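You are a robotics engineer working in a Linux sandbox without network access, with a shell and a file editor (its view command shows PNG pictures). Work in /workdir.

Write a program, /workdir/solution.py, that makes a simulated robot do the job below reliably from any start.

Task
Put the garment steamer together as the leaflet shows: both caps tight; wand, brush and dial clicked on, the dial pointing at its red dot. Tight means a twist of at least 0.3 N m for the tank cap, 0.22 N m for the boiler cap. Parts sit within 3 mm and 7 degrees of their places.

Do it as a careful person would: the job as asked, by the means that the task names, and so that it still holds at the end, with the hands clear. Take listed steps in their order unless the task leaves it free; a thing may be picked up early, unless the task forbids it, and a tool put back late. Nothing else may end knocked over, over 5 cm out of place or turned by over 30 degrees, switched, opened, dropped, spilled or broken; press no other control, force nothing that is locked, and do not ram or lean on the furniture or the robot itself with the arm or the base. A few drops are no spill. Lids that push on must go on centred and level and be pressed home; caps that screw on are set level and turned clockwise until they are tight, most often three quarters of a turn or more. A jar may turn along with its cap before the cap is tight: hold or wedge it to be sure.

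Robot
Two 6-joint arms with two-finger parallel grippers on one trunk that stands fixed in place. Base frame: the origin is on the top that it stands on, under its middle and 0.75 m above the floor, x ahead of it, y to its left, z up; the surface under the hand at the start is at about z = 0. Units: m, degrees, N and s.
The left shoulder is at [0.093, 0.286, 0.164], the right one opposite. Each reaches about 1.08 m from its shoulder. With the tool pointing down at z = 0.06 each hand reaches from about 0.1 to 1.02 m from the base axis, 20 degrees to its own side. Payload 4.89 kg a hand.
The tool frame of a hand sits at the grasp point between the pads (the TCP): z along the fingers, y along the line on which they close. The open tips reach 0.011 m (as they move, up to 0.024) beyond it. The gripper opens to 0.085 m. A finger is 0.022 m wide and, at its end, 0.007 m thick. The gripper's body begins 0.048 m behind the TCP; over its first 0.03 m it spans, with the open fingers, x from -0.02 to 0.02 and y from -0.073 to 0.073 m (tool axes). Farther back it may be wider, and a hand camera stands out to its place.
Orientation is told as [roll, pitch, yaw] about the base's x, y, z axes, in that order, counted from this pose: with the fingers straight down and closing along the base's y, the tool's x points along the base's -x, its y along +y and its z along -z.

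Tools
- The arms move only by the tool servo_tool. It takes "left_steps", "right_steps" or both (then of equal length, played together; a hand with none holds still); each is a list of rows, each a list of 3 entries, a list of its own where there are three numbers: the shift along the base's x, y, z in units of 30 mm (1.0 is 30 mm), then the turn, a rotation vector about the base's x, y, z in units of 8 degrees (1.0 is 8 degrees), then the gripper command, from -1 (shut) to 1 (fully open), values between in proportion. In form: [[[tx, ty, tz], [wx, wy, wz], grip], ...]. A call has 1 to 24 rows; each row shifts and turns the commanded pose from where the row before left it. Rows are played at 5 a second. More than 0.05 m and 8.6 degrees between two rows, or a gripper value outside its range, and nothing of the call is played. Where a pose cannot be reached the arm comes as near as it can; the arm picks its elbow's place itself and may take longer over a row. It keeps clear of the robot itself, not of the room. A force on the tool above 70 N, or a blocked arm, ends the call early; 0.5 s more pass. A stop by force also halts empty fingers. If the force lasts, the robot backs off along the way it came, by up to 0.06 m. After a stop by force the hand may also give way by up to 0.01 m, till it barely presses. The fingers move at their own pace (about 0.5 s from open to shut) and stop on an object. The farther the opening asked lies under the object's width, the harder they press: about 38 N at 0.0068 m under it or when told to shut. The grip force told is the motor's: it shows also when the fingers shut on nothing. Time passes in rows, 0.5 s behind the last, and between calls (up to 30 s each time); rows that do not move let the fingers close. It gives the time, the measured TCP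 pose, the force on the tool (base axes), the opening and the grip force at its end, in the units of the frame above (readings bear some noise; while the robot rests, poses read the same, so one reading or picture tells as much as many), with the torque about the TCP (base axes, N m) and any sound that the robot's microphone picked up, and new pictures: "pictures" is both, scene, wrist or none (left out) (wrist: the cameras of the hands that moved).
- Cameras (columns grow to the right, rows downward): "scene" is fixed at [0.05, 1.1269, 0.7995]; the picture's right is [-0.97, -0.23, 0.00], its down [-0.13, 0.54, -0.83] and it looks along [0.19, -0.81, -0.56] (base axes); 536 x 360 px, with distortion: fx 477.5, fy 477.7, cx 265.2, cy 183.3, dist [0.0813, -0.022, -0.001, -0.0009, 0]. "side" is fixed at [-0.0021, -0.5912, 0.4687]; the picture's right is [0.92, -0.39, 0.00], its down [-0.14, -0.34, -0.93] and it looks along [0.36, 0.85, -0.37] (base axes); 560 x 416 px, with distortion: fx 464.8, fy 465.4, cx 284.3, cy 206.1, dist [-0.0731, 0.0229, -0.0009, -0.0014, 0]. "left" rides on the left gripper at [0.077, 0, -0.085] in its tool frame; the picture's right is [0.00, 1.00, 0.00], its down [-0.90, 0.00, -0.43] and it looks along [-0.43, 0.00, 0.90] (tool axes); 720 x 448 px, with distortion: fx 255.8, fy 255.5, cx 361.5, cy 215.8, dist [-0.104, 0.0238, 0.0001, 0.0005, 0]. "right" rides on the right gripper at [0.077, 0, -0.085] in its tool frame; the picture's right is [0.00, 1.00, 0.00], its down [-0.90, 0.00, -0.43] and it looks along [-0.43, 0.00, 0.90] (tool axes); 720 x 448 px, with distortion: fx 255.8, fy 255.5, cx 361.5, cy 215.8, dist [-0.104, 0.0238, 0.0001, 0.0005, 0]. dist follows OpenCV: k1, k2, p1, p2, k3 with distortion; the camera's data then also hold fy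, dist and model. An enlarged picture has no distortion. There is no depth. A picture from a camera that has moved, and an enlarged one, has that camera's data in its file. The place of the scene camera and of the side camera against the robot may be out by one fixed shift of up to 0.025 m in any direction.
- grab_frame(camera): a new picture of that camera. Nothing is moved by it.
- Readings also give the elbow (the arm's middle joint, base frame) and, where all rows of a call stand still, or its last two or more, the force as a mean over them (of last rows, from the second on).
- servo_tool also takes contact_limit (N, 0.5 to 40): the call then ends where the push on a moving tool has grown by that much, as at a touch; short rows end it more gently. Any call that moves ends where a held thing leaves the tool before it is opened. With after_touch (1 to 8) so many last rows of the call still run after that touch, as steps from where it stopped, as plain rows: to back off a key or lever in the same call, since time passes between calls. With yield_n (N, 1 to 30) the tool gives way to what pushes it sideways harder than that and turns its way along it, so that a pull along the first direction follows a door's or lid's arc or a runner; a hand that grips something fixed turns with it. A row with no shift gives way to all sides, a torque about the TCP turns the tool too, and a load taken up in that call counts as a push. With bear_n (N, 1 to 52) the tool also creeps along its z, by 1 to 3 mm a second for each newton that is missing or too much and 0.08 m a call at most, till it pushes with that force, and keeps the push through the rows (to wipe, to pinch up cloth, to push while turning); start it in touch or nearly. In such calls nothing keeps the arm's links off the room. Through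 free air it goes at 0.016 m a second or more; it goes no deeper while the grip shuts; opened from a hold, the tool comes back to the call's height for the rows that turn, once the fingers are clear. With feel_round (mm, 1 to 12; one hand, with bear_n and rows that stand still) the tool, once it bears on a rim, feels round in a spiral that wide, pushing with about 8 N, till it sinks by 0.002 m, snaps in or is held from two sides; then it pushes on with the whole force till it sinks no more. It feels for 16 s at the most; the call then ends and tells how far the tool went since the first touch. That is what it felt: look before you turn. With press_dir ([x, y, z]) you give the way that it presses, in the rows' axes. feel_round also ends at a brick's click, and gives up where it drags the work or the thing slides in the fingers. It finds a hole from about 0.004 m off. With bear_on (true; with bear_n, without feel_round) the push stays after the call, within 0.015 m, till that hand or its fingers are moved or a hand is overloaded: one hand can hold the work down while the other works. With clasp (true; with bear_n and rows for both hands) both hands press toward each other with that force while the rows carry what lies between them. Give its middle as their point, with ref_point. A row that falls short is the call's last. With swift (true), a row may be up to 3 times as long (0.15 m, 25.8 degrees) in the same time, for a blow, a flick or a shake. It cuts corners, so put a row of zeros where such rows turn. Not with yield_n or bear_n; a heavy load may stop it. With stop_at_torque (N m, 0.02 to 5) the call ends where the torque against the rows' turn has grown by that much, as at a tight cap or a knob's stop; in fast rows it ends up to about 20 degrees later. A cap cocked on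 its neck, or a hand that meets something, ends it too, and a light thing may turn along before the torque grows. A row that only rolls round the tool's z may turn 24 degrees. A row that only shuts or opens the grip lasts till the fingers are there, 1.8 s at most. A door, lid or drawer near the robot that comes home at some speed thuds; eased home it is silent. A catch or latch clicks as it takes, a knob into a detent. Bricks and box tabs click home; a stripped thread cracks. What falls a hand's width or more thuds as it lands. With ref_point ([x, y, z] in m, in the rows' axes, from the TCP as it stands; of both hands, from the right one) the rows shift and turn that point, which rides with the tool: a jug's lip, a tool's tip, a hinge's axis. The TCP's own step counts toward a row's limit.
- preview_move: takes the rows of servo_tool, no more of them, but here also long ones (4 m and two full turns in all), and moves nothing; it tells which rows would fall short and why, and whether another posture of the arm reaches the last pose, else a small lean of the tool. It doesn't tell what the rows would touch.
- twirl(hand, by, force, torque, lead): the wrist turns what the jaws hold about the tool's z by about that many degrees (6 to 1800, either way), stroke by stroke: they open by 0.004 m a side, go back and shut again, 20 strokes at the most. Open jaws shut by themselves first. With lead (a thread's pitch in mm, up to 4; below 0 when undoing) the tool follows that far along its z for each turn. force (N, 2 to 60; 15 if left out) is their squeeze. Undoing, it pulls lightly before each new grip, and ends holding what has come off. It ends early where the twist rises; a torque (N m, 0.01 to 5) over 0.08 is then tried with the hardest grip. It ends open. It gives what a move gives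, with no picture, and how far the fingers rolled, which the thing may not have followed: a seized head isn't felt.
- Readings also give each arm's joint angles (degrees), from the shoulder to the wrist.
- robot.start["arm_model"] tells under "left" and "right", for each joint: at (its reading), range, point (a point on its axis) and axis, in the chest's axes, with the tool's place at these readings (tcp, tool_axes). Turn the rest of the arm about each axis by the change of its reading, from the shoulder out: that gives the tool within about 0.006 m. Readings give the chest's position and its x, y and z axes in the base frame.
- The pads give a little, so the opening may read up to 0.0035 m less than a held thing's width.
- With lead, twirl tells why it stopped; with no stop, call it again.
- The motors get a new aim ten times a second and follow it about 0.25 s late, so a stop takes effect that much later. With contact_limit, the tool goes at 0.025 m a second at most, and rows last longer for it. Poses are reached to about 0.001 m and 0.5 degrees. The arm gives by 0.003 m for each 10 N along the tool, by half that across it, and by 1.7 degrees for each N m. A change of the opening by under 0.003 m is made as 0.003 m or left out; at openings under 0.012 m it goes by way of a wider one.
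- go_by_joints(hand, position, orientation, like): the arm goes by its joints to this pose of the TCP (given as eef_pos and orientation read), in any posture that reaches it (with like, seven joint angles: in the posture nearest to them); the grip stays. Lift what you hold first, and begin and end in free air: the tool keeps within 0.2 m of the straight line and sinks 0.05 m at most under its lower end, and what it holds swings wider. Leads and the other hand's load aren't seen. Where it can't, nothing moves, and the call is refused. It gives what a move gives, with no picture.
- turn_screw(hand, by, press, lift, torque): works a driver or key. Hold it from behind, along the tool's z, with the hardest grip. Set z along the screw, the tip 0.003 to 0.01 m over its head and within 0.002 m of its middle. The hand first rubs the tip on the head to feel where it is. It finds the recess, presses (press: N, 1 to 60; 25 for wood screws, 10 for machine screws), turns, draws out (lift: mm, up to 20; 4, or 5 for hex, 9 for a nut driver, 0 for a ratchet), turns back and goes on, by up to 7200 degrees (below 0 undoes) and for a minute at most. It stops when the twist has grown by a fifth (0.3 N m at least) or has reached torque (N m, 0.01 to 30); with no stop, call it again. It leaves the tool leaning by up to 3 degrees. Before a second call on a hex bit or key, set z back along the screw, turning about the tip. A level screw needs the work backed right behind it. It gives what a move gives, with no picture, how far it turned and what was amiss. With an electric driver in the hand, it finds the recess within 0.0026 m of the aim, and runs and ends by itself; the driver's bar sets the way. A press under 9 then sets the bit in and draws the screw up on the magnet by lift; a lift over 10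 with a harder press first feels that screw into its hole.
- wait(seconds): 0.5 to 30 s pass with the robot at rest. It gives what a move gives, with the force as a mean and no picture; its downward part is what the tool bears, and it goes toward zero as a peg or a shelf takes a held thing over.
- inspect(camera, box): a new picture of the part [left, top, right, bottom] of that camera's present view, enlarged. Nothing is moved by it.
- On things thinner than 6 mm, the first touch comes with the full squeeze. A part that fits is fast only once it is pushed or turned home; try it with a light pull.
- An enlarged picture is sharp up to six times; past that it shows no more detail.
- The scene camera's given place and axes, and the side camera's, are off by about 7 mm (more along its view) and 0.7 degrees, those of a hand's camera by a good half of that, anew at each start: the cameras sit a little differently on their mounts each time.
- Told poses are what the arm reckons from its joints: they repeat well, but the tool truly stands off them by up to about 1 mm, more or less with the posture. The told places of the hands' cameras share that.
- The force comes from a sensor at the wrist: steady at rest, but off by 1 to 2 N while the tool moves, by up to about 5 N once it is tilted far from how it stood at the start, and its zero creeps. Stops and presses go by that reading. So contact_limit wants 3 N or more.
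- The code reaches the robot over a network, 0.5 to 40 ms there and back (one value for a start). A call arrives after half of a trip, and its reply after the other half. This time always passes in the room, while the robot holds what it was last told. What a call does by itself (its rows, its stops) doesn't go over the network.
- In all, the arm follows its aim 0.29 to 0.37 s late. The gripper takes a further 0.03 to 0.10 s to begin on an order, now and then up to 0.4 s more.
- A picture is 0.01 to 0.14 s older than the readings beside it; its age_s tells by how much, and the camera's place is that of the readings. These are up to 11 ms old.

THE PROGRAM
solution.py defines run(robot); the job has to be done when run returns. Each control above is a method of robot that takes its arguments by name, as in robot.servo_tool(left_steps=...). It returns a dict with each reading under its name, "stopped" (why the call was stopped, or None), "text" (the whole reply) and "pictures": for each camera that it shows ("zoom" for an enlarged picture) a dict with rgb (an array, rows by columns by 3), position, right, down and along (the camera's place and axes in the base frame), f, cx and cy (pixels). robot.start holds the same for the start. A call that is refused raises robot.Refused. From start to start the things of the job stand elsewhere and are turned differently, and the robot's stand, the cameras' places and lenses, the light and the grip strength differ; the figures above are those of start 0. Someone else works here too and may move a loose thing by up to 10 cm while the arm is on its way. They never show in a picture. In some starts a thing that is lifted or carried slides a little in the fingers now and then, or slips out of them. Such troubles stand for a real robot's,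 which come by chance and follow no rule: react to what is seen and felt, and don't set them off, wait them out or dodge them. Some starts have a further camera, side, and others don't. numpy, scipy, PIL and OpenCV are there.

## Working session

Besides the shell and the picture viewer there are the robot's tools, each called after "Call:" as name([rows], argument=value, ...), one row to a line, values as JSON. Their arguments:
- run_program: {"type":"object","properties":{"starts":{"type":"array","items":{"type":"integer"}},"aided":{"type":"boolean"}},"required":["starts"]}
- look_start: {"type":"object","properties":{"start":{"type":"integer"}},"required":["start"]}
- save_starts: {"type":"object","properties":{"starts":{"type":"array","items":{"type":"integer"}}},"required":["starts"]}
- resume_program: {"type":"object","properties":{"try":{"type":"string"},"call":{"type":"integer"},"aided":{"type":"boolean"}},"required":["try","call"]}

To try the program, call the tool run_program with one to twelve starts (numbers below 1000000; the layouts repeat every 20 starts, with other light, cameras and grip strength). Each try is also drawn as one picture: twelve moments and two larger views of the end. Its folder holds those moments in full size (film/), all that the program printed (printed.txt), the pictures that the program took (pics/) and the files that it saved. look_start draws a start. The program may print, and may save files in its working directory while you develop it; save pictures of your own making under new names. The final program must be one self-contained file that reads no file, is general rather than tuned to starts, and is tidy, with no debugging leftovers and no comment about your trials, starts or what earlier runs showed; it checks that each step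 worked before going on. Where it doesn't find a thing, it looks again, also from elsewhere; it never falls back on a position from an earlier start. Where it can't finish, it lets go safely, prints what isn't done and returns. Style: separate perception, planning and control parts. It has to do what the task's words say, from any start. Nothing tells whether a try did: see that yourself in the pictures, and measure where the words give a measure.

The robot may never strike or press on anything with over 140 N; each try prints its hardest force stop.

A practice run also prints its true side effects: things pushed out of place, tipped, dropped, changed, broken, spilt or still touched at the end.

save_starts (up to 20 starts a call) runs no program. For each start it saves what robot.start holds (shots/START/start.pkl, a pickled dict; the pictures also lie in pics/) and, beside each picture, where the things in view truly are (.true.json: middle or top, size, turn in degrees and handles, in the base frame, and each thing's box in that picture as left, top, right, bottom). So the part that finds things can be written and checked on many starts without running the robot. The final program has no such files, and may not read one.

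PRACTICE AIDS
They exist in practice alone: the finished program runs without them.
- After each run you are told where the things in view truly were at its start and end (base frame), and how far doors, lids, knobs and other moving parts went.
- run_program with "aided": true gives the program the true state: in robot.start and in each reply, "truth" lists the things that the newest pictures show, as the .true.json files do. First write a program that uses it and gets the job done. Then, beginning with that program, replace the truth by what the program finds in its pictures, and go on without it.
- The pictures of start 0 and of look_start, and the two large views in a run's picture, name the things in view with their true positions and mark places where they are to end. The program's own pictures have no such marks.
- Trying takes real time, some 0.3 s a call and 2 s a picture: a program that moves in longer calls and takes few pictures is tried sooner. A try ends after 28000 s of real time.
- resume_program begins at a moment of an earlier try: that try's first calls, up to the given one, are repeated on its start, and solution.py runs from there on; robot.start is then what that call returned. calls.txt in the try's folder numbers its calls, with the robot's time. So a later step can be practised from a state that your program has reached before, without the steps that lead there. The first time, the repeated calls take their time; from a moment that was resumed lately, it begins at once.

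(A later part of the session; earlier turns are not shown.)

```bash
cd /workdir/work/src; cat c_percept.py c_search.py c_scene.py
```

```text
# ------------------------------------------------------------------------------------------------
# Perception
# ------------------------------------------------------------------------------------------------

class View:
    """An enlarged, undistorted picture of the hand camera, with the hand and its load as they stood."""

    def __init__(self, picture, mount, hand):
        self.rgb = picture["rgb"]
        self.focal = np.array([picture["f"], picture.get("fy", picture["f"])])
        self.centre = np.array([picture["cx"], picture["cy"]])
        u, _, vt = np.linalg.svd(np.c_[picture["right"], picture["down"], picture["along"]])
        self.pose = shift(*picture["position"])
        self.pose[:3, :3] = u @ vt
        self.pose = self.pose @ mount
        self.hand = hand
        self.tones = cv2.GaussianBlur(16 * np.sqrt(self.rgb.astype(np.float32) + 8), (0, 0), 0.8)
        self.hsv = cv2.cvtColor(cv2.GaussianBlur(self.rgb.astype(np.float32) / 255, (0, 0), 1.2),
                                cv2.COLOR_RGB2HSV)

    @property
    def eye(self):
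        return self.pose[:3, 3]

    def pixels(self, points):
        local = apply(inv(self.pose), points)
        return local[..., :2] / np.maximum(local[..., 2:], MM) * self.focal + self.centre

    def inside(self, uv, margin=3):
        return np.all((uv > margin) & (uv < np.array(self.rgb.shape[1::-1]) - 1 - margin), axis=-1)

    def sees(self, points, bodies):
        """Which points are in the picture and hidden by neither the bodies nor the hand."""
        seen = self.inside(self.pixels(points))
        seen[seen] = unhidden(points[seen], self.eye, [*bodies, *self.hand])
        return seen


def sample(image, uv, method=cv2.INTER_LINEAR):
    grid = np.atleast_2d(uv[..., 0]).astype(np.float32), np.atleast_2d(uv[..., 1]).astype(np.float32)
    values = cv2.remap(image, *grid, method, borderMode=cv2.BORDER_REPLICATE)
    return values.reshape(uv.shape[:-1] + image.shape[2:])


RAY_STEPS = np.r_[np.geomspace(0.6, 12, 9), np.arange(15, 180, 3.0)] * MM


def unhidden(points, eye, bodies):
    """Which points have a free line of sight to the eye. A body is a shape and its pose."""
    length = np.linalg.norm(eye - points, axis=1, keepdims=True)
    rays = points[:, None] + unit(eye - points)[:, None] * np.minimum(RAY_STEPS, length)[..., None]
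    free = np.ones(len(points), bool)
    for shape, T in bodies:
        local = apply(inv(T), rays)
        near = np.all((local > shape.low - MM) & (local < shape.high + MM), axis=2) & free[:, None]
        if near.any():
            free[np.nonzero(near)[0][shape.distance(local[near]) < -0.03 * MM]] = False
    return free


def ramp(value, zero, one):
    return np.clip((value - zero) / (one - zero), 0, 1)


def likeness(hsv, colour):
    """How well pixels match one of the product's colours, from 0 to 1."""
    hue, saturation, value = hsv[..., 0], hsv[..., 1], hsv[..., 2]
    if colour == "black":
        return ramp(saturation, 0.5, 0.3) * ramp(value, 0.62, 0.45)
    if colour == "white":
        return ramp(saturation, 0.4, 0.25) * ramp(value, 0.2, 0.35)
    if colour == "metal":
        return ramp(saturation, 0.4, 0.25)
    middle, width, least = HUES[colour]
    return ramp(np.abs(wrap(hue - middle)), width + 10, width) * ramp(saturation, least - 0.12, least)


def colour_steps(view, uv, normal, reach):
    """Offsets (in pixels) and strengths (0 to 1) of the steps in colour along each normal."""
    offsets = np.arange(-reach - 2.0, reach + 2.5)
    line = uv[:, None] + normal[:, None] * offsets[:, None]
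    across = (normal[:, ::-1] * [1, -1])[:, None]
    profile = sum(sample(view.tones, line + across * side) for side in (-1.5, 0, 1.5)) / 3
    slope = np.linalg.norm(profile[:, 2:] - profile[:, :-2], axis=2) / 2
    before, here, after = slope[:, :-2], slope[:, 1:-1], slope[:, 2:]
    peak = (here > before) & (here >= after)
    between = 0.5 * (before - after) / np.minimum(before - 2 * here + after, -1e-6)
    return offsets[2:-2] + np.where(peak, between, 0), peak * here ** 2 / (here ** 2 + 16)


class EdgeMatch:
    """The edges of a shape that one view should show, and the steps in colour found near them."""

    def __init__(self, view, shape, T, others):
        points, tangents = shape.edges(apply(inv(T), view.eye))
        world = apply(T, points)
        sideways = np.linalg.norm(np.cross(unit(world - view.eye), tangents @ T[:3, :3].T), axis=1)
        seen = (sideways > 0.3) & view.sees(world, [(shape, T), *others])
        self.view, self.points, self.tangents = view, points[seen], tangents[seen]

    def measure(self, T, blur):
        """Looks within about `blur` of the edges at pose T. Offsets are kept in metres."""
        view = self.view
        self.world = apply(T, self.points)
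        uv = view.pixels(self.world)
        along = view.pixels(self.world + 1e-4 * self.tangents @ T[:3, :3].T) - uv
        normal = unit(along)[:, ::-1] * [1, -1]
        pixel = apply(inv(view.pose), self.world)[:, 2:] / view.focal[0]
        moved = np.stack([view.pixels(self.world + step) - uv for step in 1e-5 * np.eye(3)], axis=1)
        self.gradient = (moved * normal[:, None]).sum(2) * pixel / 1e-5
        self.blur = np.maximum(blur, 0.7 * pixel)
        offsets, self.strength = colour_steps(view, uv, normal, int(3 * (self.blur / pixel).mean()) + 2)
        self.offsets = offsets * pixel

    def slopes(self, frame):
        """How far each edge moves for shifts along and turns about the frame's axes."""
        lever = np.cross(self.world - frame[:3, 3], self.gradient)
        return np.c_[self.gradient @ frame[:3, :3], math.radians(1) * lever @ frame[:3, :3]]

    def support(self, moved=0.0):
        return self.strength * np.exp(-0.5 * ((self.offsets - moved) / self.blur) ** 2)


def fit(shape, T, views, others, spread, blurs, axes=None, mount_spread=None):
    """Moves the pose until the shape's edges lie on the pictures' edges.

    `spread` is how far the pose may be off (mm and degrees, along `axes`), and `blurs` how widely
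    each round searches (mm). With `mount_spread` the cameras' common error is corrected as well.
    """
    axes = np.eye(4) if axes is None else axes
    spread = np.r_[spread, np.zeros(6) if mount_spread is None else mount_spread] * np.tile([MM] * 3 + [1] * 3, 2)
    total = np.zeros(12)
    for count, blur in enumerate(blurs):
        if count % 3 == 0:
            matches = [EdgeMatch(view, shape, T, others) for view in views]
            matches = [match for match in matches if len(match.points) > 8]
        frame = axes.copy()
        frame[:3, 3] = apply(T, shape.middle)
        slopes = []
        for match in matches:
            match.measure(T, blur * MM)
            slopes.append(np.c_[match.slopes(frame), -match.slopes(match.view.pose)] * spread)
        step = np.zeros(12)
        for _ in range(6):
            matrix, vector = np.eye(12), -total
            for match, slope in zip(matches, slopes):
                support = match.support((slope @ step)[:, None])
                mass = support.sum(1)
                target = (support * match.offsets).sum(1) / (mass + 1e-9)
                weight = 0.1 * mass / (mass + 0.3) / match.blur[:, 0] ** 2
                matrix = matrix + slope.T @ (slope * weight[:, None])
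                vector = vector + slope.T @ (weight * target)
            step = np.linalg.solve(matrix, vector)
        total += step
        step = step * spread
        T = frame @ shift(*step[:3]) @ turn(*step[3:6]) @ inv(frame) @ T
        for view in views if mount_spread is not None else ():
            view.pose = view.pose @ shift(*step[6:9]) @ turn(*step[9:])
    return T


def agreement(shape, T, views, others):
    """How well the views show the shape at this pose, from 0 to 1; each counts by how much it sees."""
    painted = np.nonzero(shape.paint != "")[0]
    painted = painted[::len(painted) // 300 + 1]
    inner, paint = apply(T, shape.middle + 0.93 * (shape.skin[painted] - shape.middle)), shape.paint[painted]
    total, count = 0.0, 0
    for view in views:
        match = EdgeMatch(view, shape, T, others)
        if len(match.points) > 8:
            match.measure(T, 0.35 * MM)
            seen = view.sees(apply(T, shape.skin[painted]), [(shape, T), *others])
            hsv = sample(view.hsv, view.pixels(inner), cv2.INTER_NEAREST)
            colours = [likeness(hsv[seen & (paint == c)], c).mean() for c in set(paint[seen])]
            total += match.support().max(1).sum() * ramp(np.mean(colours) if colours else 1.0, 0.1, 0.6)
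            count += len(match.points)
    return total / max(count, 40)


BLURS = (4, 3, 2, 1.4, 1, 0.7, 0.5, 0.35, 0.25, 0.25)
CONVINCING = 0.3    # agreement at which a close view confirms a pose
LIKELY = 0.4        # agreement at which a find among many guesses is believed
CERTAIN = 0.75      # agreement at which nothing better is looked for
UNDECIDED = 0.22    # contrast between that of marks and that of a plain face
MOUNT_SPREAD = (3, 3, 3, 0.6, 0.6, 0.6)


Finding = collections.namedtuple("Finding", "score pose")


def measure(shape, guess, views, others, spread, widest=2, **options):
    """How well the views agree with the fitted pose, and that pose."""
    T = fit(shape, guess, views, others, spread, [blur for blur in BLURS if blur <= widest], **options)
    return Finding(agreement(shape, T, views, others), T)


def best_of(findings):
    return max(findings, key=lambda finding: finding.score, default=Finding(0, None))


def plainest(plain, others):
    """The plain finding, unless it is doubtful and one of the others fits clearly better."""
    if plain.score > CERTAIN:
        return plain
    other = best_of(others)
    return other if other.score > max(plain.score + 0.1, CONVINCING) else plain


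def unevenness(view, points):
    """How much the picture varies over the points; an edge among them makes it large."""
    return np.linalg.norm(sample(view.tones, view.pixels(points)).std(0))


def mark_contrast(thing, T, view, others):
    """How clearly a view shows the thing's marks at this pose."""
    marks = thing.marks
    spots, normal = np.array(marks.spots) * MM, np.array(marks.normal)
    outside = apply(T, spots + MM * normal)
    seen = view.sees(outside, others)
    if unit(view.eye - outside.mean(0)) @ T[:3, :3] @ normal < 0.3 or seen.mean() < 0.5:
        return UNDECIDED
    places = spots[seen] + np.array([(0, 0, 0), *marks.beside])[:, None] * MM
    contrasts = []
    for error in itertools.product((-MM, 0, MM), repeat=3):
        level = sample(view.hsv, view.pixels(apply(T, places + error)), cv2.INTER_NEAREST)[..., marks.channel]
        contrasts.append(np.median(1 - level[0] / (level[1:].min(0) + 0.01)))
    return max(contrasts)


def facing(thing, T, view, others):
    """Of the poses that look alike, the one that the marks speak for; None if the view cannot tell."""
    poses = [T @ turn(z=angle) for angle in thing.marks.turns]
    contrasts = [mark_contrast(thing, pose, view, others) for pose in poses]
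    return poses[int(np.argmax(contrasts))] if np.ptp(contrasts) > 0.12 else None


class Planes:
    """Several views laid over each other on level planes, where all that has this height coincides."""

    CORNER, SIZE, CELL, LEVEL = np.array([0.0, -0.44]), (320, 510), 2 * MM, 3 * MM

    def __init__(self, views, blur):
        self.views, self.blur, self.maps = views, blur * MM / self.CELL, {}

    def _laid(self, view, image, height):
        """A view's image as it falls on the cells at a height; zero where the view does not reach."""
        cells = np.array([[0, self.CELL, self.CORNER[0]], [self.CELL, 0, self.CORNER[1]], [0, 0, height], [0, 0, 1]])
        lens = np.r_[np.c_[np.diag(view.focal), view.centre], [[0, 0, 1]]]
        return cv2.warpPerspective(image, lens @ inv(view.pose)[:3] @ cells, self.SIZE[::-1],
                                   flags=cv2.INTER_LINEAR | cv2.WARP_INVERSE_MAP)

    def _feature(self, view, height, colour):
        """A colour's likeness, or else the direction of edges as a complex number of twice its angle."""
        if colour:
            return likeness(self._laid(view, view.hsv, height), colour)
        tones = self._laid(view, view.tones, height)
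        dx, dy = (cv2.Sobel(tones, -1, k, 1 - k, ksize=1, scale=0.5) for k in (0, 1))
        xx, yy, xy = (cv2.transform(a * b, np.ones((1, 3))) for a, b in ((dx, dx), (dy, dy), (dx, dy)))
        return (xx - yy + 2j * xy) / (xx + yy + 60)

    def _map(self, level, colour):
        if (level, colour) not in self.maps:
            total, count = 0, 0
            for view in self.views:
                inside = self._laid(view, np.ones(view.rgb.shape[:2], np.float32), level * self.LEVEL)
                inside = cv2.erode(inside, np.ones((3, 3))) > 0.99
                total, count = total + self._feature(view, level * self.LEVEL, colour) * inside, count + inside
            mean = gaussian_filter(total / np.maximum(count, 1.5), self.blur)
            self.maps[level, colour] = np.pad(mean, 64).astype(np.float32 if colour else np.complex64)
        return self.maps[level, colour]

    def _mean(self, points, colour, weights):
        """For each cell, the weighted mean of a feature over the points, counted from that cell."""
        total = 0
        cells = np.round(points / [self.CELL, self.CELL, self.LEVEL]).astype(int) + [64, 64, 0]
        for (i, j, level), weight in zip(cells, weights):
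            total = total + weight * self._map(level, colour)[i:i + self.SIZE[0], j:j + self.SIZE[1]]
        return total.real / len(points)

    def scores(self, shape, rest, yaws):
        """For each yaw of a resting pose, how well the shape matches with its middle at each cell."""
        rest = shift(*-apply(rest, shape.middle)[:2]) @ rest
        above = 5 * UP
        edges, tangents = shape.edges(apply(inv(rest), above), 5 * MM)
        edges, tangents, skin = apply(rest, edges), tangents @ rest[:3, :3].T, apply(rest, shape.skin)
        level = np.nonzero((np.abs(tangents[:, 2]) < 0.3) & unhidden(edges, above, [(shape, rest)]))[0]
        level = level[::len(level) // 90 + 1]
        on_top = unhidden(skin + 0.3 * MM * UP, above, [(shape, rest @ shift(z=1e-5))])
        patches = {colour: skin[on_top & (shape.paint == colour)] for colour in set(shape.paint[on_top]) - {""}}
        for yaw in yaws:
            R = turn(z=yaw)
            directions = tangents[level] @ R[:3, :3].T
            normals = (-(directions[:, 0] - 1j * directions[:, 1]) ** 2).astype(np.complex64)
            score = np.maximum(self._mean(apply(R, edges[level]), None, normals), 0)
            for colour, patch in patches.items():
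                patch = patch[::len(patch) // 24 + 1]
                score *= 0.1 + self._mean(apply(R, patch), colour, itertools.repeat(1))
            yield R @ rest, score

    def candidates(self, thing, rest, count):
        """The likeliest poses of a thing that rests in a given way."""
        upright = abs(rest[2, 2]) > 0.99
        poses, best, choice = [], np.zeros(self.SIZE), np.zeros(self.SIZE, int)
        for pose, score in self.scores(thing.shape, rest, [0] if thing.round and upright else range(0, 360, 6)):
            choice[score > best] = len(poses)
            best = np.maximum(best, score)
            poses.append(pose)
        peaks = np.argwhere((best == maximum_filter(best, 9)) & (best > 0))
        peaks = peaks[np.argsort(-best[tuple(peaks.T)])[:count]]
        return [shift(*self.CORNER + self.CELL * peak) @ poses[choice[tuple(peak)]] for peak in peaks]


FLOORS = (3 * MM, 50 * MM)  # heights at which a part may lie: on the bench or a tray, and on the base


class Scene:
    """Where the things are believed to be, which are already fitted, and what the hand holds."""

    def __init__(self):
        self.poses, self.origins, self.fitted, self.faced, self.load = {}, {}, [], set(), None

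    def bodies(self, without=None):
        things = [(thing.shape, T) for thing, T in self.poses.items() if thing is not without]
        return things + [(thing.holder, T) for thing, T in self.origins.items() if thing.holder]

    def seat(self, part):
        return self.poses[part.host] @ part.on_host

    def put(self, thing, T):
        """Notes a thing's pose. The base and all that is fitted to it move as one."""
        if thing in self.fitted:
            return self.put(thing.host, T @ inv(thing.on_host))
        self.poses[thing] = T
        for part in self.fitted:
            self.poses[part] = self.seat(part)

    def forget(self, part):
        self.poses.pop(part, None)
        self.faced.discard(part)

    def lose_load(self):
        self.forget(self.load.part)
        self.load = None

    def misfit(self, part, T):
        """A pose against the part's seat: mm aside, mm above, and degrees tilted and turned."""
        local = inv(self.seat(part)) @ T
        turned = abs(heading(local[:, 0])) if part.marks else 0
        return np.hypot(*local[:2, 3]) / MM, local[2, 3] / MM, tilt(local), turned

    def ready_for(self, part):
        return part.host is BASE or part.host in self.fitted

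    def engaged(self, part, T):
        """Whether the part has gone on as far as it does before it is fastened."""
        if not self.ready_for(part):
            return False
        aside, above, tilted, turned = self.misfit(part, T)
        return aside < 2.8 and -3 < above < part.loose + 2.5 and tilted < 6 and (part.round or turned < 6)

    def seated(self, part):
        _, above, _, turned = self.misfit(part, self.poses[part])
        return self.engaged(part, self.poses[part]) and above < 2.2 and turned < 5

    def _around(self, thing, T):
        """The other bodies as they would stand with the thing at T."""
        trial = copy.copy(self)
        trial.poses = dict(self.poses)
        trial.put(thing, T)
        return trial.bodies(without=thing)

    def _settle(self, thing, guess, views, widest):
        """Refines a pose. The base and what is fitted stay level; loose parts tilt only on good evidence."""
        fitting = functools.partial(measure, thing.shape, views=views, others=self.bodies(thing))
        if thing is BASE or thing in self.fitted:
            guess = raised(guess, -self.poses[BASE][2, 3])
            dragged = (fitting(guess @ turn(z=angle), spread=(6, 6, 1, 0, 0, 4), widest=4) for angle in (0, -7, -14))
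            return plainest(fitting(guess, spread=(3, 3, 1, 0, 0, 2)), dragged)
        leaning = (fitting(guess, spread=(3, 3, 3, lean, lean, 3), widest=widest) for lean in (5,))
        return plainest(fitting(guess, spread=(3, 3, 3, 0, 0, 3), widest=widest), leaning)

    def confirm(self, thing, views):
        """Measures a thing near its believed pose; tells whether the last view shows it there."""
        T = self._settle(thing, self.poses[thing], views, 2).pose
        found = agreement(thing.shape, T, views[-1:], self._around(thing, T)) > CONVINCING
        if found:
            self.put(thing, T)
        return found

    def face(self, part, view):
        """Tells the part's front from its back if the view allows."""
        T = facing(part, self.poses[part], view, self.bodies(part))
        if T is not None:
            self.poses[part] = T
            self.faced.add(part)

    def measure_load(self, view, gap):
        """Notes how the load sits in the fingers: it may have rolled, slid down or swung."""
        load, tool = self.load, view.hand[0][1]
        squashed = tool @ np.diag([1, min(1, gap / (load.grip.width * MM)) if load.grip.soft else 1, 1, 1])
        bare = copy.copy(view)
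        bare.hand = view.hand[:1]

        def measured(down, swing, spread, widest):
            guess = squashed @ shift(z=down * MM) @ turn(y=swing) @ load.pose
            spread = (*spread, 1 if load.part.marks and load.rest is None else 0)
            return measure(load.part.shape, guess, [bare], [], spread, widest, axes=tool)

        rolled = measured(0, 0, (0.7, 0.3, 0, 0, 0), 1)
        slid = plainest(rolled, (measured(down, 0, (2, 0.4, 4, 0, 0), 2) for down in (0, 4, 8, 13)))
        swung = plainest(slid, (measured(down, swing, (2, 0.4, 4, 0, 3), 2) for down in (0, 5) for swing in (-6, 0, 6)))
        if swung.score > LIKELY:
            load.pose = inv(squashed) @ swung.pose

    def calibrate(self, views):
        """Fits the base and the camera's mount together; returns the mount's correction, or None."""
        told = views[0].pose
        T = measure(BASE.shape, self.poses[BASE], views, [], (5, 5, 0, 0, 0, 3), 4, mount_spread=MOUNT_SPREAD).pose
        self.put(BASE, T)
        agreed = all(agreement(BASE.shape, T, [view], []) > CONVINCING for view in views[-4:])
        return inv(told) @ views[0].pose if agreed else None

    def find_base(self, views):
        """Looks for the base in views whose cameras may still be a little off."""
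        best = best_of(measure(BASE.shape, guess, [copy.copy(view) for view in views], self._around(BASE, guess),
                               (5, 5, 0, 0, 0, 3), 4, mount_spread=MOUNT_SPREAD)
                       for guess in Planes(views, 3).candidates(BASE, np.eye(4), 3))
        if best.score > LIKELY:
            self.put(BASE, best.pose)
        return best.score > LIKELY

    def find_parts(self, views, wanted):
        """Checks each loose part's place against the views, and looks for those that are not there.

        The wanted part may have fallen, so it is looked for in every way that it can lie.
        """
        loose = [part for part in STEPS if part not in self.fitted and not (self.load and self.load.part is part)]
        for part in loose:
            if part in self.poses and self._judge(part, self.poses[part], views).score < LIKELY:
                self.forget(part)
        planes = Planes(views, 1.5)
        for part in sorted(loose, key=lambda part: part is wanted):
            if part not in self.poses:
                guesses = planes.candidates(part, shift(z=FLOORS[0]), 4)
                if part is wanted:
                    guesses += self._fallen(part, planes)
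                best = best_of(self._judge(part, guess, views) for guess in guesses)
                if best.score > LIKELY:
                    self.poses[part] = best.pose

    def _fallen(self, part, planes):
        """Guesses at a part that lies anyhow, or has fallen onto its seat."""
        rests = [raised(rest, floor) for floor in FLOORS for rest in part.rests][1:]
        guesses = [guess for rest in rests for guess in planes.candidates(part, rest, 2)]
        for height in np.arange(0, part.entry, 7) * MM if self.ready_for(part) else ():
            leans = [turn(z=angle) @ turn(x=lean) for lean in (15, 35) for angle in range(0, 360, 45) if part.grip.soft]
            guesses += [self.seat(part) @ shift(z=height) @ lean for lean in (np.eye(4), *leans)]
        return guesses

    def _judge(self, part, guess, views):
        """Refines a guess and rates it; a pose inside another thing counts for nothing."""
        score, T = self._settle(part, guess, views, 3)
        points = apply(T, part.shape.skin)
        inside = any((other.shape.distance(apply(inv(pose), points)) < -2 * MM).mean() > 0.05
                     for other, pose in self.poses.items() if other is not part)
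        return Finding(0 if inside and not self.engaged(part, T) else score, T)
```

```bash
cd /workdir/work/src; cat d_plan.py e_control.py
```

```text
# ------------------------------------------------------------------------------------------------
# Planning
# ------------------------------------------------------------------------------------------------

class Trouble(Exception):
    """A step did not go as planned."""


class Wrist:
    """Ties a pose of the tool to the places of the wrist's joints and to the last one's angle, its roll."""

    RANGE = 168
    RADIUS = 0.065

    def __init__(self, start, side):
        model = start["arm_model"][side]
        points, along = np.array(model["point"]), np.array(model["tool_axes"][2])
        self.length = (model["tcp"] - points[-2]) @ along
        centre = model["tcp"] - self.length * along
        self.offset = (centre - points[0]) @ model["axis"][1]
        self.links = np.linalg.norm(points[-2] - centre), (points[-3] - points[-2]) @ model["axis"][1]
        self.column = (start["chest position"] + points[0]) * [1, 1, 0]

    def _axes(self, position, along):
        """The axis of the elbow, and the tool's x at no roll."""
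        centre = position - self.length * along - self.column
        pan = heading(centre) - math.degrees(math.asin(np.clip(self.offset / np.hypot(*centre[:2]), -1, 1)))
        elbow = turn(z=pan)[:3, 1]
        return elbow, unit(np.cross(elbow, along))

    def pose(self, position, along, roll):
        x = self._axes(position, along)[1]
        T = shift(*position)
        T[:3, :3] = np.c_[x, np.cross(along, x), along]
        return T @ turn(z=roll)

    def roll(self, T):
        return heading((inv(self.pose(T[:3, 3], T[:3, 2], 0)) @ T)[:, 0])

    def joints(self, T):
        """Points along the middle of the wrist's housings."""
        elbow, x = self._axes(T[:3, 3], T[:3, 2])
        steps = [T[:3, 3] - self.length * T[:3, 2], *[self.links[0] / 2 * x] * 2, *[self.links[1] / 2 * elbow] * 2]
        return np.cumsum(steps, axis=0)

    def between(self, start, goal, shares):
        """Poses on the straight way from start to goal, along which the last joint stays in range."""
        first, last = self.roll(start), self.roll(goal)
        mixes = ((share, start + share * (goal - start)) for share in shares)
        return [self.pose(T[:3, 3], unit(T[:3, 2]), first + share * (last - first)) for share, T in mixes]

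    def swung(self, pan, reach, height):
        """The pose, fingers down, with the whole arm swung round to `pan`."""
        return shift(*self.column) @ turn(z=pan) @ shift(reach, self.offset, height) @ DOWN


class Planner:
    """Chooses holds, viewpoints and routes that keep clear of what is known to stand about."""

    BACK = 0.555      # the boxes at the back of the bench begin here
    CLUTTER = 0.12    # to the sides of the job's things, other things may pile up this high
    RIM = 0.01        # the height of the trays' rims
    CEILING = 0.38
    LEAN = 52         # how far the hand may lean from straight down

    def __init__(self, scene, wrist):
        self.scene, self.wrist = scene, wrist
        self.blocked = []  # poses of the tool at which the fingers met something unforeseen

    def _room(self, points, without):
        """How far points keep from the things and from the bounds of the work area."""
        bodies = self.scene.bodies()
        x, y, z = points.T
        farthest, across = [T[0, 3] + 0.03 for _, T in bodies], [T[1, 3] for _, T in bodies] or [0]
        outside = np.maximum(min(across) - y, y - max(across)) - 0.06
        least = min(max([self.BACK, *farthest]) - x.max(), (z - np.minimum(outside, self.CLUTTER)).min())
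        for shape, T in self.scene.bodies(without):
            local = apply(inv(T), points)
            near = np.all((local > shape.low - 0.08) & (local < shape.high + 0.08), axis=1)
            if near.any():
                least = min(least, shape.distance(local[near]).min())
        return least

    def clearance(self, tool, gap, handled=None):
        """How much room the hand and its load have. Near a part that is `handled`, the hand may come low."""
        points, load = [gripper(gap).skin, CAMERA_BODY.skin], self.scene.load
        if load and not handled:
            points.append(apply(load.pose, load.part.shape.skin))
        points, joints = apply(tool, np.concatenate(points)), self.wrist.joints(tool)
        least = min(self._room(points, handled), np.inf if handled else points[:, 2].min() - self.RIM)
        if tilt(tool) < 170:
            least = min(least, min(self._room(joints, None), joints[:, 2].min() - self.RIM) - Wrist.RADIUS)
        return least

    def clear_above(self, tool, gap):
        """The pose, raised until the hand is free there."""
        for height in np.arange(0, max(self.CEILING - tool[2, 3], MM), 0.01):
            if self.clearance(raised(tool, height), gap) > 15 * MM:
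                return raised(tool, height)
        return None

    def route(self, start, goal, gap):
        """Up, across and down again, no higher than is needed."""
        length = np.linalg.norm((goal - start)[:2, 3])
        swing = abs(self.wrist.roll(goal) - self.wrist.roll(start)) + angle_between(start[:3, 2], goal[:3, 2])
        if length < 5 * MM and swing < 3:
            return [goal]
        shares = np.linspace(0, 1, int(length / 0.012 + swing / 8) + 2)
        for level in np.arange(max(start[2, 3], goal[2, 3], 0.06), self.CEILING, 0.01):
            ends = [raised(T, level - T[2, 3]) for T in (start, goal)]
            needed = min([12 * MM] + [self.clearance(raised(T, 0.5), gap) - MM for T in ends])
            if all(self.clearance(T, gap) > needed for T in self.wrist.between(*ends, shares)):
                return [end for end, T in zip(ends, (start, goal)) if level > T[2, 3] + MM] + [goal]
        raise Trouble("there is no free way")

    def vantage(self, point, azimuth, back, height, gap):
        """A free pose with the camera `height` over a point and `back` from it towards `azimuth`."""
        for swerve, nearer in itertools.product((0, 20, -20, 45, -45, 90, -90, 180), (0, 0.04)):
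            tool = shift(*point) @ turn(z=azimuth + swerve) @ shift(back, 0, height) @ turn(x=180) @ shift(*-CAMERA_AT)
            tool = shift(x=-nearer) @ tool
            if abs(self.wrist.roll(tool)) < Wrist.RANGE and (free := self.clear_above(tool, gap)) is not None:
                return free
        raise Trouble("there is no free place to look from")

    def _merit(self, hold, T, roll):
        """Rates the hand's pose at a part that is at T, by its clearance and the wrist's way from `roll`."""
        tool, gap = hold.tool_at(T), hold.grip.open_gap
        if abs(self.wrist.roll(tool)) > Wrist.RANGE or tilt(tool) < 180 - self.LEAN:
            return -np.inf
        near = stand_off(hold, T)
        way = tool, (tool + near) / 2, near, raised(near, 0.03), raised(near, 0.07)
        least = min(self.clearance(pose, gap, hold.part) for pose in way)
        if least < 2 * MM:
            return -np.inf
        blocked = sum(np.linalg.norm((tool - other)[:3, 3]) < 15 * MM and abs(tool[:3, 1] @ other[:3, 1]) > 0.85
                      and angle_between(tool[:3, 2], other[:3, 2]) < 10 for other in self.blocked)
        return min(least / MM, 14) - abs(self.wrist.roll(tool) - roll) / 40 - 30 * blocked

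    def hold(self, part, tool, doubt=None):
        """The best way to take a part: to fit it if it stands upright, or else to turn it over.

        `doubt` rates the ground under fingertips that come down lower than a tray's rim.
        """
        T, grip = self.scene.poses[part], part.grip
        holds = [Hold(part, grip, inv(frame @ DOWN @ shift(z=-tip_reach(grip.held_gap)))) for frame in grip.frames()]
        if tilt(T) > 170 and not part.pinches:
            T = self.scene.poses[part] = T @ shift(z=part.shape.high[2]) @ turn(x=180)

        def merit(hold):
            taking = hold.tool_at(T)
            rating = self._merit(hold, T, self.wrist.roll(tool))
            if doubt and rating > -np.inf and gripper(grip.held_gap).lowest(taking) < self.RIM - 2 * MM:
                rating -= sum(doubt(apply(taking, footprint(grip, side))) for side in (-1, 1))
            if part.marks and rating > -np.inf:
                rating += self._merit(hold, self.scene.seat(part), self.wrist.roll(taking))
            return rating

        best = best_by(merit, holds) or self._turning_hold(part, T, self.wrist.roll(tool))
        if best is None:
            raise Trouble("it cannot be reached")
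        return best

    def _turning_hold(self, part, T, roll):
        """A leaning hold from which the part can be put down more upright than it lies."""
        options = []
        for grip in part.pinches:
            level = [frame for frame in grip.frames() if abs((T @ frame)[2, 1]) < (0.14 if part.round else 0.3)]
            for frame, lean in itertools.product(level, range(0, 360, 15)):
                tips = frame @ turn(y=lean) @ DOWN
                spin = turn(z=-heading(frame[:, 0])) if part.round else np.eye(4)
                for rest in (rest @ spin for rest in part.rests):
                    changed = angle_between(rest[2, :3], T[2, :3]) > 45 or tilt(rest) == 0
                    if changed and min(tilt(T @ tips), tilt(rest @ tips)) > 180 - self.LEAN:
                        options += self._deepest(Hold(part, grip, inv(tips), rest), T)
        merits = [self._merit(hold, T, roll) - tilt(hold.rest) + hold.depth / MM / 10 for hold in options]
        ranked = (options[i] for i in np.argsort(merits)[::-1] if merits[i] > -np.inf)
        return next((hold for hold in itertools.islice(ranked, 12) if self.landing(hold, T) is not None), None)

    @staticmethod
    def _deepest(hold, T):
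        """The hold, given for the fingertips, as deep as the part and the floor allow; none if none does."""
        shape, grip = hold.part.shape, hold.grip
        for deeper in np.arange(12, -4, -2) * MM:
            trial = dataclasses.replace(hold, pose=shift(z=tip_reach(grip.held_gap) - deeper) @ hold.pose)
            shut, opened = gripper(grip.held_gap), gripper(grip.open_gap)
            way = [shift(z=back) @ trial.pose for back in np.linspace(0, trial.depth, 5)]
            if (shut.lowest(trial.tool_at(T)) > shape.lowest(T) + MM and shut.lowest(trial.tool_at(hold.rest)) > -2 * MM
                    and all(opened.distance(apply(pose, shape.skin)).min() > 0.5 * MM for pose in way)):
                return [trial]
        return []

    def landing(self, hold, T):
        """A free pose in which a held part, now at T, can be put down as its hold says; or None."""
        scene, shape = self.scene, hold.part.shape
        level = [shift(*origin[:3, 3]) for part, origin in scene.origins.items() if not part.holder]
        if shape.lowest(T) < self.RIM:
            level.append(shift(*apply(T, shape.middle)[:2], shape.lowest(T)))
        if TANK not in scene.fitted:
            level.append(scene.seat(TANK))
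        rest = shift(*-apply(hold.rest, shape.middle)[:2]) @ hold.rest
        roll = self.wrist.roll(hold.tool_at(T))

        def merit(pose):
            room = self._room(apply(raised(pose, 12 * MM), shape.skin), hold.part)
            return self._merit(hold, pose, roll) + room / MM / 4 if room > 6 * MM else -np.inf

        return best_by(merit, [spot @ turn(z=yaw) @ rest for spot in level for yaw in range(0, 360, 30)])

    def spin(self, tool):
        """The turn about its seat with which the load is best put on; a cap is left room to be screwed."""
        load, part = self.scene.load, self.scene.load.part
        roll = -Wrist.RANGE if part.twist else self.wrist.roll(tool)
        spins = [turn(z=angle) for angle in ([0] if part.marks else range(0, 360, 10))]
        best = best_by(lambda spin: self._merit(load, self.scene.seat(part) @ spin, roll), spins)
        if best is None:
            load.rest = np.eye(4)
            raise Trouble("its seat cannot be reached with this hold")
        return best


def best_by(merit, options):
    """The option with the highest merit; None if there is none that will do."""
    merits = [merit(option) for option in options]
    return options[int(np.argmax(merits))] if max(merits, default=-np.inf) > -np.inf else None


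def stand_off(hold, T):
    """The tool's pose with the fingertips drawn back clear of a part at T."""
    return hold.tool_at(T) @ shift(z=-hold.depth - 12 * MM)


def footprint(grip, side):
    """The points, in the tool frame, over which a fingertip comes down and closes."""
    across = side * np.linspace((grip.width / 2 + 2) * MM, grip.open_gap / 2 + 11 * MM, 24)
    return np.array(list(itertools.product(np.linspace(-13, 13, 14) * MM, across, [tip_reach(grip.held_gap)])))


# ------------------------------------------------------------------------------------------------
# Control
# ------------------------------------------------------------------------------------------------

class Arm:
    """One arm: its `pose` as measured, and its `aim`, from which the rows of a move are counted."""

    def __init__(self, robot, side):
        self.robot, self.side = robot, side
        self.wrist = Wrist(robot.start, side)
        self.opening, self.clicked = FULL_GAP, False
        self._read(robot.start)

    def _read(self, reply):
        self.pose = shift(*reply[f"{self.side}_eef_pos"])
        self.pose[:3, :3] = Rotation.from_euler("xyz", reply[f"{self.side}_orientation"], degrees=True).as_matrix()
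        self.pose = self.aim = self.pose @ DOWN
        self.gap, self.gripping = reply[f"{self.side}_finger_gap"], reply[f"{self.side}_gripper_force"] > 0.6
        self.stopped, self.text = reply["stopped"], reply["text"]
        self.clicked |= any(line.startswith("heard") and ("snap" in line or "click" in line)
                            for line in self.text.splitlines())

    def _call(self, control, **arguments):
        try:
            self._read(control(**arguments))
        except self.robot.Refused as refusal:
            raise Trouble(str(refusal)) from refusal

    def _play(self, steps, goal=None, **options):
        """Plays steps, each a shift and a rotation vector, until they end at `goal` or are stopped."""
        grip = float(np.clip(2 * self.opening / FULL_GAP - 1, -1, 1))
        rows = [[(step[:3] / 0.03).tolist(), (step[3:] / 8).tolist(), grip] for step in steps]
        for first in range(0, len(rows), 24):
            self._call(self.robot.servo_tool, **{f"{self.side}_steps": rows[first:first + 24]}, **options)
            if self.stopped:
                return
        if goal is not None:
            self.aim = goal

    def _steps(self, goal, stride, ramp_rows):
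        """The fewest steps to the goal that are short enough, with gentle ends."""
        for count in itertools.count(1):
            sizes = np.minimum(np.minimum(np.arange(count) + 1, count - np.arange(count)), ramp_rows)
            poses = [self.aim, *self.wrist.between(self.aim, goal, np.cumsum(sizes) / sizes.sum())]
            steps = np.array([np.r_[(b - a)[:3, 3], rotation_vector(b @ inv(a))] for a, b in zip(poses, poses[1:])])
            if np.linalg.norm(steps[:, :3], axis=1).max() <= stride and np.linalg.norm(steps[:, 3:], axis=1).max() < 8.4:
                return steps

    def move(self, goal, stride=45 * MM):
        far = np.linalg.norm((goal - self.aim)[:2, 3]) > 0.02
        self._play(self._steps(goal, stride, 2), goal)
        if self.stopped:
            raise Trouble(self.stopped)
        if np.linalg.norm((goal - self.pose)[:3, 3]) > 15 * MM:
            raise Trouble("the arm fell short of its aim")
        if far:  # The joints' scatter averages out; a lasting offset is taken up by degrees.
            self.aim = self.wrist.between(goal, self.pose, [0.3])[0]

    def lift(self, height, stride=45 * MM):
        self.move(raised(self.aim, height), stride)

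    def probe(self, goal, force, stride=4 * MM):
        """Moves until the goal is reached or something pushes back; tells whether something did."""
        self._play(self._steps(goal, stride, 1), goal, contact_limit=force)
        if self.stopped and "as much as was asked" not in self.stopped:
            raise Trouble(self.stopped)
        return bool(self.stopped)

    def feel_in(self, force):
        self._play([np.zeros(6)] * 2, bear_n=force, feel_round=4, press_dir=[0, 0, -1])

    def set_opening(self, opening):
        if abs(opening - self.opening) > MM:
            self.opening = opening
            self._play([np.zeros(6)], self.aim)

    def start_thread(self, angle):
        """Turns clockwise under a light push."""
        self._play([np.r_[0, 0, 0, 12 * self.pose[:3, 2]]] * int(angle / 12), bear_n=6, stop_at_torque=0.15)

    def tighten(self, twist, pitch):
        """Screws on, stroke by stroke; tells whether the twist was reached."""
        self._call(self.robot.twirl, hand=self.side, by=1200, force=25, torque=twist, lead=pitch)
        self.opening = self.gap
        return "rose to the torque" in self.text


class Camera:
    """The hand camera, and the correction that its told place needs."""

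    def __init__(self, robot, arm):
        self.robot, self.arm = robot, arm
        self.wide = View(robot.start["pictures"][arm.side], np.eye(4), None)
        self.on_tool = inv(arm.pose) @ self.wide.pose
        self.mount = np.eye(4)

    def view(self, points, load):
        """An enlarged picture that holds the points, or else all that lies before the fingers."""
        size = np.array(self.wide.rgb.shape[1::-1])
        low, high = np.array([0.19, 0]) * size, np.array([0.81, 0.62]) * size
        if points is not None:
            self.wide.pose = self.arm.pose @ self.on_tool
            uv = np.clip(self.wide.pixels(points), 0, size)
            low, high = uv.min(0), uv.max(0)
        half = size / 2 * np.clip(((high - low) / size).max(), 1 / 6, 0.8)
        middle = np.clip((low + high) / 2, half, size - half)
        box = [int(v) for v in (*(middle - half), *(middle + half))]
        picture = self.robot.inspect(camera=self.arm.side, box=box)["pictures"]["zoom"]
        held = [(load.part.shape, self.arm.pose @ load.pose)] if load else []
        return View(picture, self.mount, [(gripper(self.arm.gap), self.arm.pose), *held])
```

```bash
cd /workdir/work/src; cat f_job.py
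```

```text
# ------------------------------------------------------------------------------------------------
# The job
# ------------------------------------------------------------------------------------------------

# Places of the TCP (x, y, yaw) from which the bench is looked over: first the middle, then further out.
STATIONS = ([(0.3, 0.26, 0), (0.4, 0.26, 0), (0.4, 0.08, 0), (0.3, 0.08, 0), (0.3, -0.1, 0), (0.4, -0.1, 0)],
            [(0.4, -0.1, 90), (0.2, -0.1, 90), (0.42, 0.08, 180), (0.25, 0.08, 180), (0.2, 0.26, -90), (0.38, 0.26, -90)])
STATION_HEIGHT = 0.28
ATTEMPTS = 6


class Job:
    def __init__(self, robot):
        self.arm, self.idle_arm = Arm(robot, "right"), Arm(robot, "left")
        self.camera = Camera(robot, self.arm)
        self.scene = Scene()
        self.planner = Planner(self.scene, self.arm.wrist)
        self.calibrated = False

    # Getting about and looking

    def make_room(self):
        """Swings the idle arm round to the back, away from the bench."""
        self.arm.move(shift(0.33, 0, 0.3) @ DOWN)
        for pan, reach in ((15, 0.33), (65, 0.33), (115, 0.33), (165, 0.42)):
            self.idle_arm.move(self.idle_arm.wrist.swung(pan, reach, 0.36))

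    def go(self, goal):
        for waypoint in self.planner.route(self.arm.aim, goal, self.arm.gap):
            self.arm.move(waypoint, 30 * MM if self.scene.load else 48 * MM)
            self.check_grip()

    def view(self, points=None):
        return self.camera.view(points, self.scene.load)

    def look(self, points, azimuth, back=0.02, height=0.13):
        """A view of the points from above, with the camera `back` from them towards `azimuth`."""
        top = np.r_[points.mean(0)[:2], points[:, 2].max()]
        self.go(self.planner.vantage(top, azimuth, back, height, self.arm.gap))
        return self.view(points)

    def survey(self, wanted):
        """Looks the bench over and notes where the things are, until the wanted one is among them."""
        views = []
        for stations in STATIONS:
            for x, y, yaw in stations:
                self.go(self.planner.clear_above(shift(x, y, STATION_HEIGHT) @ turn(z=yaw) @ DOWN, self.arm.gap))
                views.append(self.view())
            if wanted is BASE and not self.scene.find_base(views):
                continue
            if not self.calibrated:
                self.calibrate(views)
            self.scene.find_parts(views, wanted)
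            if wanted in self.scene.poses:
                return
        raise Trouble(f"the {wanted.name} is nowhere to be seen")

    def calibrate(self, views):
        """Learns how the camera sits on the hand, from views of the base from four sides."""
        middle = apply(self.scene.poses[BASE], np.array([0, 0, 0.05]))
        around = []
        for azimuth in (120, 210, 300, 20):
            self.go(self.planner.vantage(middle, azimuth, 0.03, 0.2, self.arm.gap))
            around.append(self.view())
        mount = self.scene.calibrate(views + around)
        if mount is None:
            raise Trouble("the base did not stay in its place")
        self.camera.mount, self.calibrated = mount, True

    def locate(self, part):
        """Measures a part from above, after a new search if it has moved. Returns the view."""
        for _ in range(3):
            if part not in self.scene.poses:
                self.survey(part)
            T = self.scene.poses[part]
            azimuth = heading(self.planner.hold(part, self.arm.pose).tool_at(T)[:, 0])
            view = self.look(part.shape.box(T, 10 * MM), azimuth)
            if self.scene.confirm(part, [view]):
                return view
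            self.scene.forget(part)
        raise Trouble("it is not where it seemed to be")

    def find_front(self, part, overhead):
        """Tells front from back by the marks, with a look from the side if they face that way."""
        self.scene.face(part, overhead)
        sides = [self.scene.poses[part] @ turn(z=angle) for angle in (0, 180)]
        for T in sorted(sides, key=lambda T: T[0, :3] @ part.marks.normal):
            if part not in self.scene.faced:
                spots = apply(T, np.array(part.marks.spots) * MM)
                region = np.r_[spots - 0.02, spots + 0.02]
                self.scene.face(part, self.look(region, heading(T[:3, :3] @ part.marks.normal), 0.11, 0.11))
        if part not in self.scene.faced:
            raise Trouble("its front cannot be told from its back")

    # Handling

    def take(self, part):
        """Finds a part and closes the fingers on it."""
        scene, arm = self.scene, self.arm
        overhead = self.locate(part)
        if part.marks and tilt(scene.poses[part]) < Planner.LEAN:
            self.find_front(part, overhead)
        hold = self.planner.hold(part, arm.pose, functools.partial(unevenness, overhead))
        arm.set_opening(hold.grip.open_gap)
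        self.go(stand_off(hold, scene.poses[part]))
        if not scene.confirm(part, [overhead, self.view(part.shape.box(scene.poses[part], 6 * MM))]):
            scene.forget(part)
            raise Trouble("it has moved")
        T = scene.poses[part]
        goal = hold.tool_at(T)
        if arm.probe(goal, 6, 5 * MM) and np.linalg.norm((goal - arm.pose)[:3, 3]) > hold.depth / 4:
            self.planner.blocked.append(goal)
            raise Trouble("the fingers met something")
        arm.set_opening((hold.grip.width - hold.grip.squeeze) * MM)
        # The pads centre and square the part; along them it stays as it stood.
        error = inv(arm.pose) @ goal
        hold.pose = shift(error[0, 3], 0, error[2, 3]) @ turn(y=rotation_vector(error)[1]) @ hold.pose
        scene.origins.setdefault(part, scene.poses.pop(part))
        scene.load = hold
        self.check_grip()

    def check_grip(self):
        load, arm = self.scene.load, self.arm
        if load and not (arm.gripping and load.grip.held_gap - 4 * MM < arm.gap < (load.grip.width + 4) * MM):
            self.scene.lose_load()
            raise Trouble("it is not properly in the fingers")

    def check_load(self):
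        """Looks how the load sits in the fingers. One that has nearly slid out is to be taken anew."""
        load = self.scene.load
        view = self.view(load.part.shape.box(self.arm.pose @ shift(z=6 * MM) @ load.pose, 8 * MM))
        self.scene.measure_load(view, self.arm.gap)
        if load.rest is None and load.depth < 4 * MM:
            load.rest = np.eye(4)
            raise Trouble("it has slid too far in the fingers")

    def lift_off(self):
        if self.arm.probe(raised(self.arm.aim, 0.025), 10, 5 * MM):
            raise Trouble("it is caught on something")
        self.check_grip()

    def set_down(self):
        """Puts the load down on a free, level place, the way up that its hold says."""
        load, arm = self.scene.load, self.arm
        landing = self.planner.landing(load, arm.pose @ load.pose)
        if landing is None:
            raise Trouble("there is no room to put it down")
        self.lift_off()
        self.go(raised(load.tool_at(landing), 0.02))
        self.check_load()
        self.go(raised(load.tool_at(landing), 0.012))
        arm.probe(raised(load.tool_at(landing), -8 * MM), 4, 3 * MM)
        self.release(raised(landing, max((arm.pose @ load.pose - landing)[2, 3] - 2 * MM, 0)))

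    def release(self, T):
        """Opens the fingers from the load, which is left at T, and draws the hand back."""
        load, arm = self.scene.load, self.arm
        self.scene.load, self.scene.poses[load.part] = None, T
        arm.set_opening(max(arm.opening, load.grip.open_gap))
        arm.move(arm.aim @ shift(z=-load.depth - 14 * MM), 15 * MM)

    def back_off(self):
        """Brings the hand into free air after trouble. A part that is caught is left where it is."""
        scene, arm = self.scene, self.arm
        if scene.load and not arm.gripping:
            scene.lose_load()
        if arm.gripping and not scene.load:
            arm.set_opening(min(arm.gap + 10 * MM, FULL_GAP))
        if arm.probe(arm.aim @ shift(z=-0.04), 10, 5 * MM) and scene.load:
            self.release(arm.pose @ scene.load.pose)

    # Fitting

    def site(self, part):
        """Points round the place where a part meets its host."""
        reach = part.shape.high[:2].max() + 20 * MM
        corners = np.array(list(itertools.product((-reach, reach), (-reach, reach), (part.entry * MM,))))
        return apply(self.scene.seat(part), corners)

    def load_is_down(self):
        """Whether the load has gone into its place as far as it does before it is fastened."""
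        load = self.scene.load
        return self.arm.clicked or self.scene.misfit(load.part, self.arm.pose @ load.pose)[1] < load.part.loose + 2.5

    def insert(self, part):
        """Carries the load over its host, lines it up by sight and lowers it until it rests."""
        scene, arm = self.scene, self.arm
        self.lift_off()
        arm.clicked = False

        def above_seat(height):
            return scene.load.tool_at(scene.seat(part) @ shift(z=height * MM) @ spin)

        for _ in range(3):
            spin = self.planner.spin(arm.pose)
            overhead = self.look(self.site(part), heading(above_seat(0)[:, 0]), 0)
            self.check_load()
            if scene.confirm(part.host, [overhead]):
                break
            self.survey(BASE)
        for _ in range(3):
            self.go(above_seat(part.entry + 10))
            self.check_load()
            if not scene.confirm(part.host, [overhead, self.view(self.site(part))]):
                raise Trouble(f"the {part.host.name} is not where it was")
            for height in (part.entry + 3, -4):
                if arm.probe(above_seat(height), 10 if part.clicks else 5, 3 * MM):
                    break
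            if not self.load_is_down():
                self.check_grip()
                arm.feel_in(12)
            way_out = max(above_seat(part.entry + 10)[2, 3] - arm.aim[2, 3], 0)
            if self.load_is_down() or arm.probe(raised(arm.aim, way_out), 8, 3 * MM):
                return
            overhead = self.view(self.site(part))
        scene.load.rest = np.eye(4)
        raise Trouble("it does not go on")

    def screw_on(self, part, fresh):
        """Screws the held cap on with the wrist in line with it; tells whether it came tight."""
        load, arm = self.scene.load, self.arm
        foot = (arm.pose @ load.pose)[:3, 3]
        grip_height = part.grip.tips[2] * MM + tip_reach(part.grip.held_gap)
        square = arm.wrist.pose(foot + grip_height * UP, -UP, arm.wrist.roll(arm.pose))
        if np.linalg.norm((square - arm.pose)[:2, 3]) > MM or tilt(arm.pose) < 179:
            shut = arm.opening
            arm.set_opening(part.grip.open_gap)
            arm.move(square, 3 * MM)
            arm.set_opening(shut)
            load.pose = inv(arm.pose) @ shift(*foot)
        if fresh:
            arm.start_thread(min(300, Wrist.RANGE - arm.wrist.roll(arm.pose)))
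        tight = arm.tighten(part.twist + 0.15, part.pitch)
        self.release(self.scene.seat(part))
        return tight

    def click_on(self, part):
        """Pushes the held part home, with the shut fingers if need be; tells whether it clicked."""
        load, arm = self.scene.load, self.arm
        turned = heading((inv(self.scene.seat(part)) @ arm.pose @ load.pose)[:, 0])
        if part.round and abs(turned) > 2:
            arm.move(arm.aim @ turn(z=turned), 2 * MM)
        if not arm.clicked:
            arm.probe(raised(arm.aim, -14 * MM), 17, 2 * MM)
        self.release(self.scene.seat(part))
        if not arm.clicked:
            above = arm.aim
            arm.set_opening(0)
            arm.probe(raised(above, -25 * MM), 30, 2 * MM)
            arm.move(above, 10 * MM)
            arm.set_opening(part.grip.open_gap)
        return arm.clicked

    def install(self, part):
        """Fits one part and checks it by sight; raises Trouble if this attempt fails."""
        scene = self.scene
        for _ in range(4):
            if not scene.load:
                self.take(part)
            if scene.load.rest is None:
                break
            self.set_down()
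        else:
            raise Trouble("it does not stay upright")
        fresh = not scene.engaged(part, self.arm.pose @ scene.load.pose)
        if fresh:
            self.insert(part)
        if part.twist:
            fast = self.screw_on(part, fresh)
        elif part.clicks:
            fast = self.click_on(part)
        else:
            fast = True
            self.release(scene.seat(part))
        view = self.view(np.r_[self.site(part), part.shape.box(scene.poses[part], 10 * MM)])
        if scene.confirm(part.host, [view]):
            scene.poses[part] = scene.seat(part)
        if not scene.confirm(part, [view]):
            raise Trouble("it is not seen in its place")
        if not (fast and scene.seated(part)):
            raise Trouble("it is not home")
        scene.fitted.append(part)
        self.arm.clicked = False

    def persist(self, step, thing):
        for _ in range(ATTEMPTS):
            try:
                return step(thing)
            except Trouble as trouble:
                print(f"{thing.name}: {trouble}")
                with contextlib.suppress(Trouble):
                    self.back_off()
        raise Trouble(f"gave up on the {thing.name}")

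    def run(self):
        self.make_room()
        self.persist(self.survey, BASE)
        for part in STEPS:
            self.persist(self.install, part)
            print(f"{part.name}: fitted")

    def withdraw(self):
        """Leaves the hand empty and clear of the things."""
        with contextlib.suppress(Trouble):
            if self.scene.load:
                self.scene.load.rest = np.eye(4) if self.scene.load.rest is None else self.scene.load.rest
                self.set_down()
        with contextlib.suppress(Trouble):
            if self.scene.load:
                self.arm.probe(raised(self.arm.aim, -self.arm.aim[2, 3]), 4)
                self.release(self.arm.pose @ self.scene.load.pose)
            self.arm.lift(0.05)


def run(robot):
    job = Job(robot)
    try:
        job.run()
    except Trouble as trouble:
        print(f"Stopped: {trouble}")
    job.withdraw()
    left = [part.name for part in STEPS if part not in job.scene.fitted]
    print(f"Not done: {', '.join(left)}" if left else "The steamer is put together.")
```

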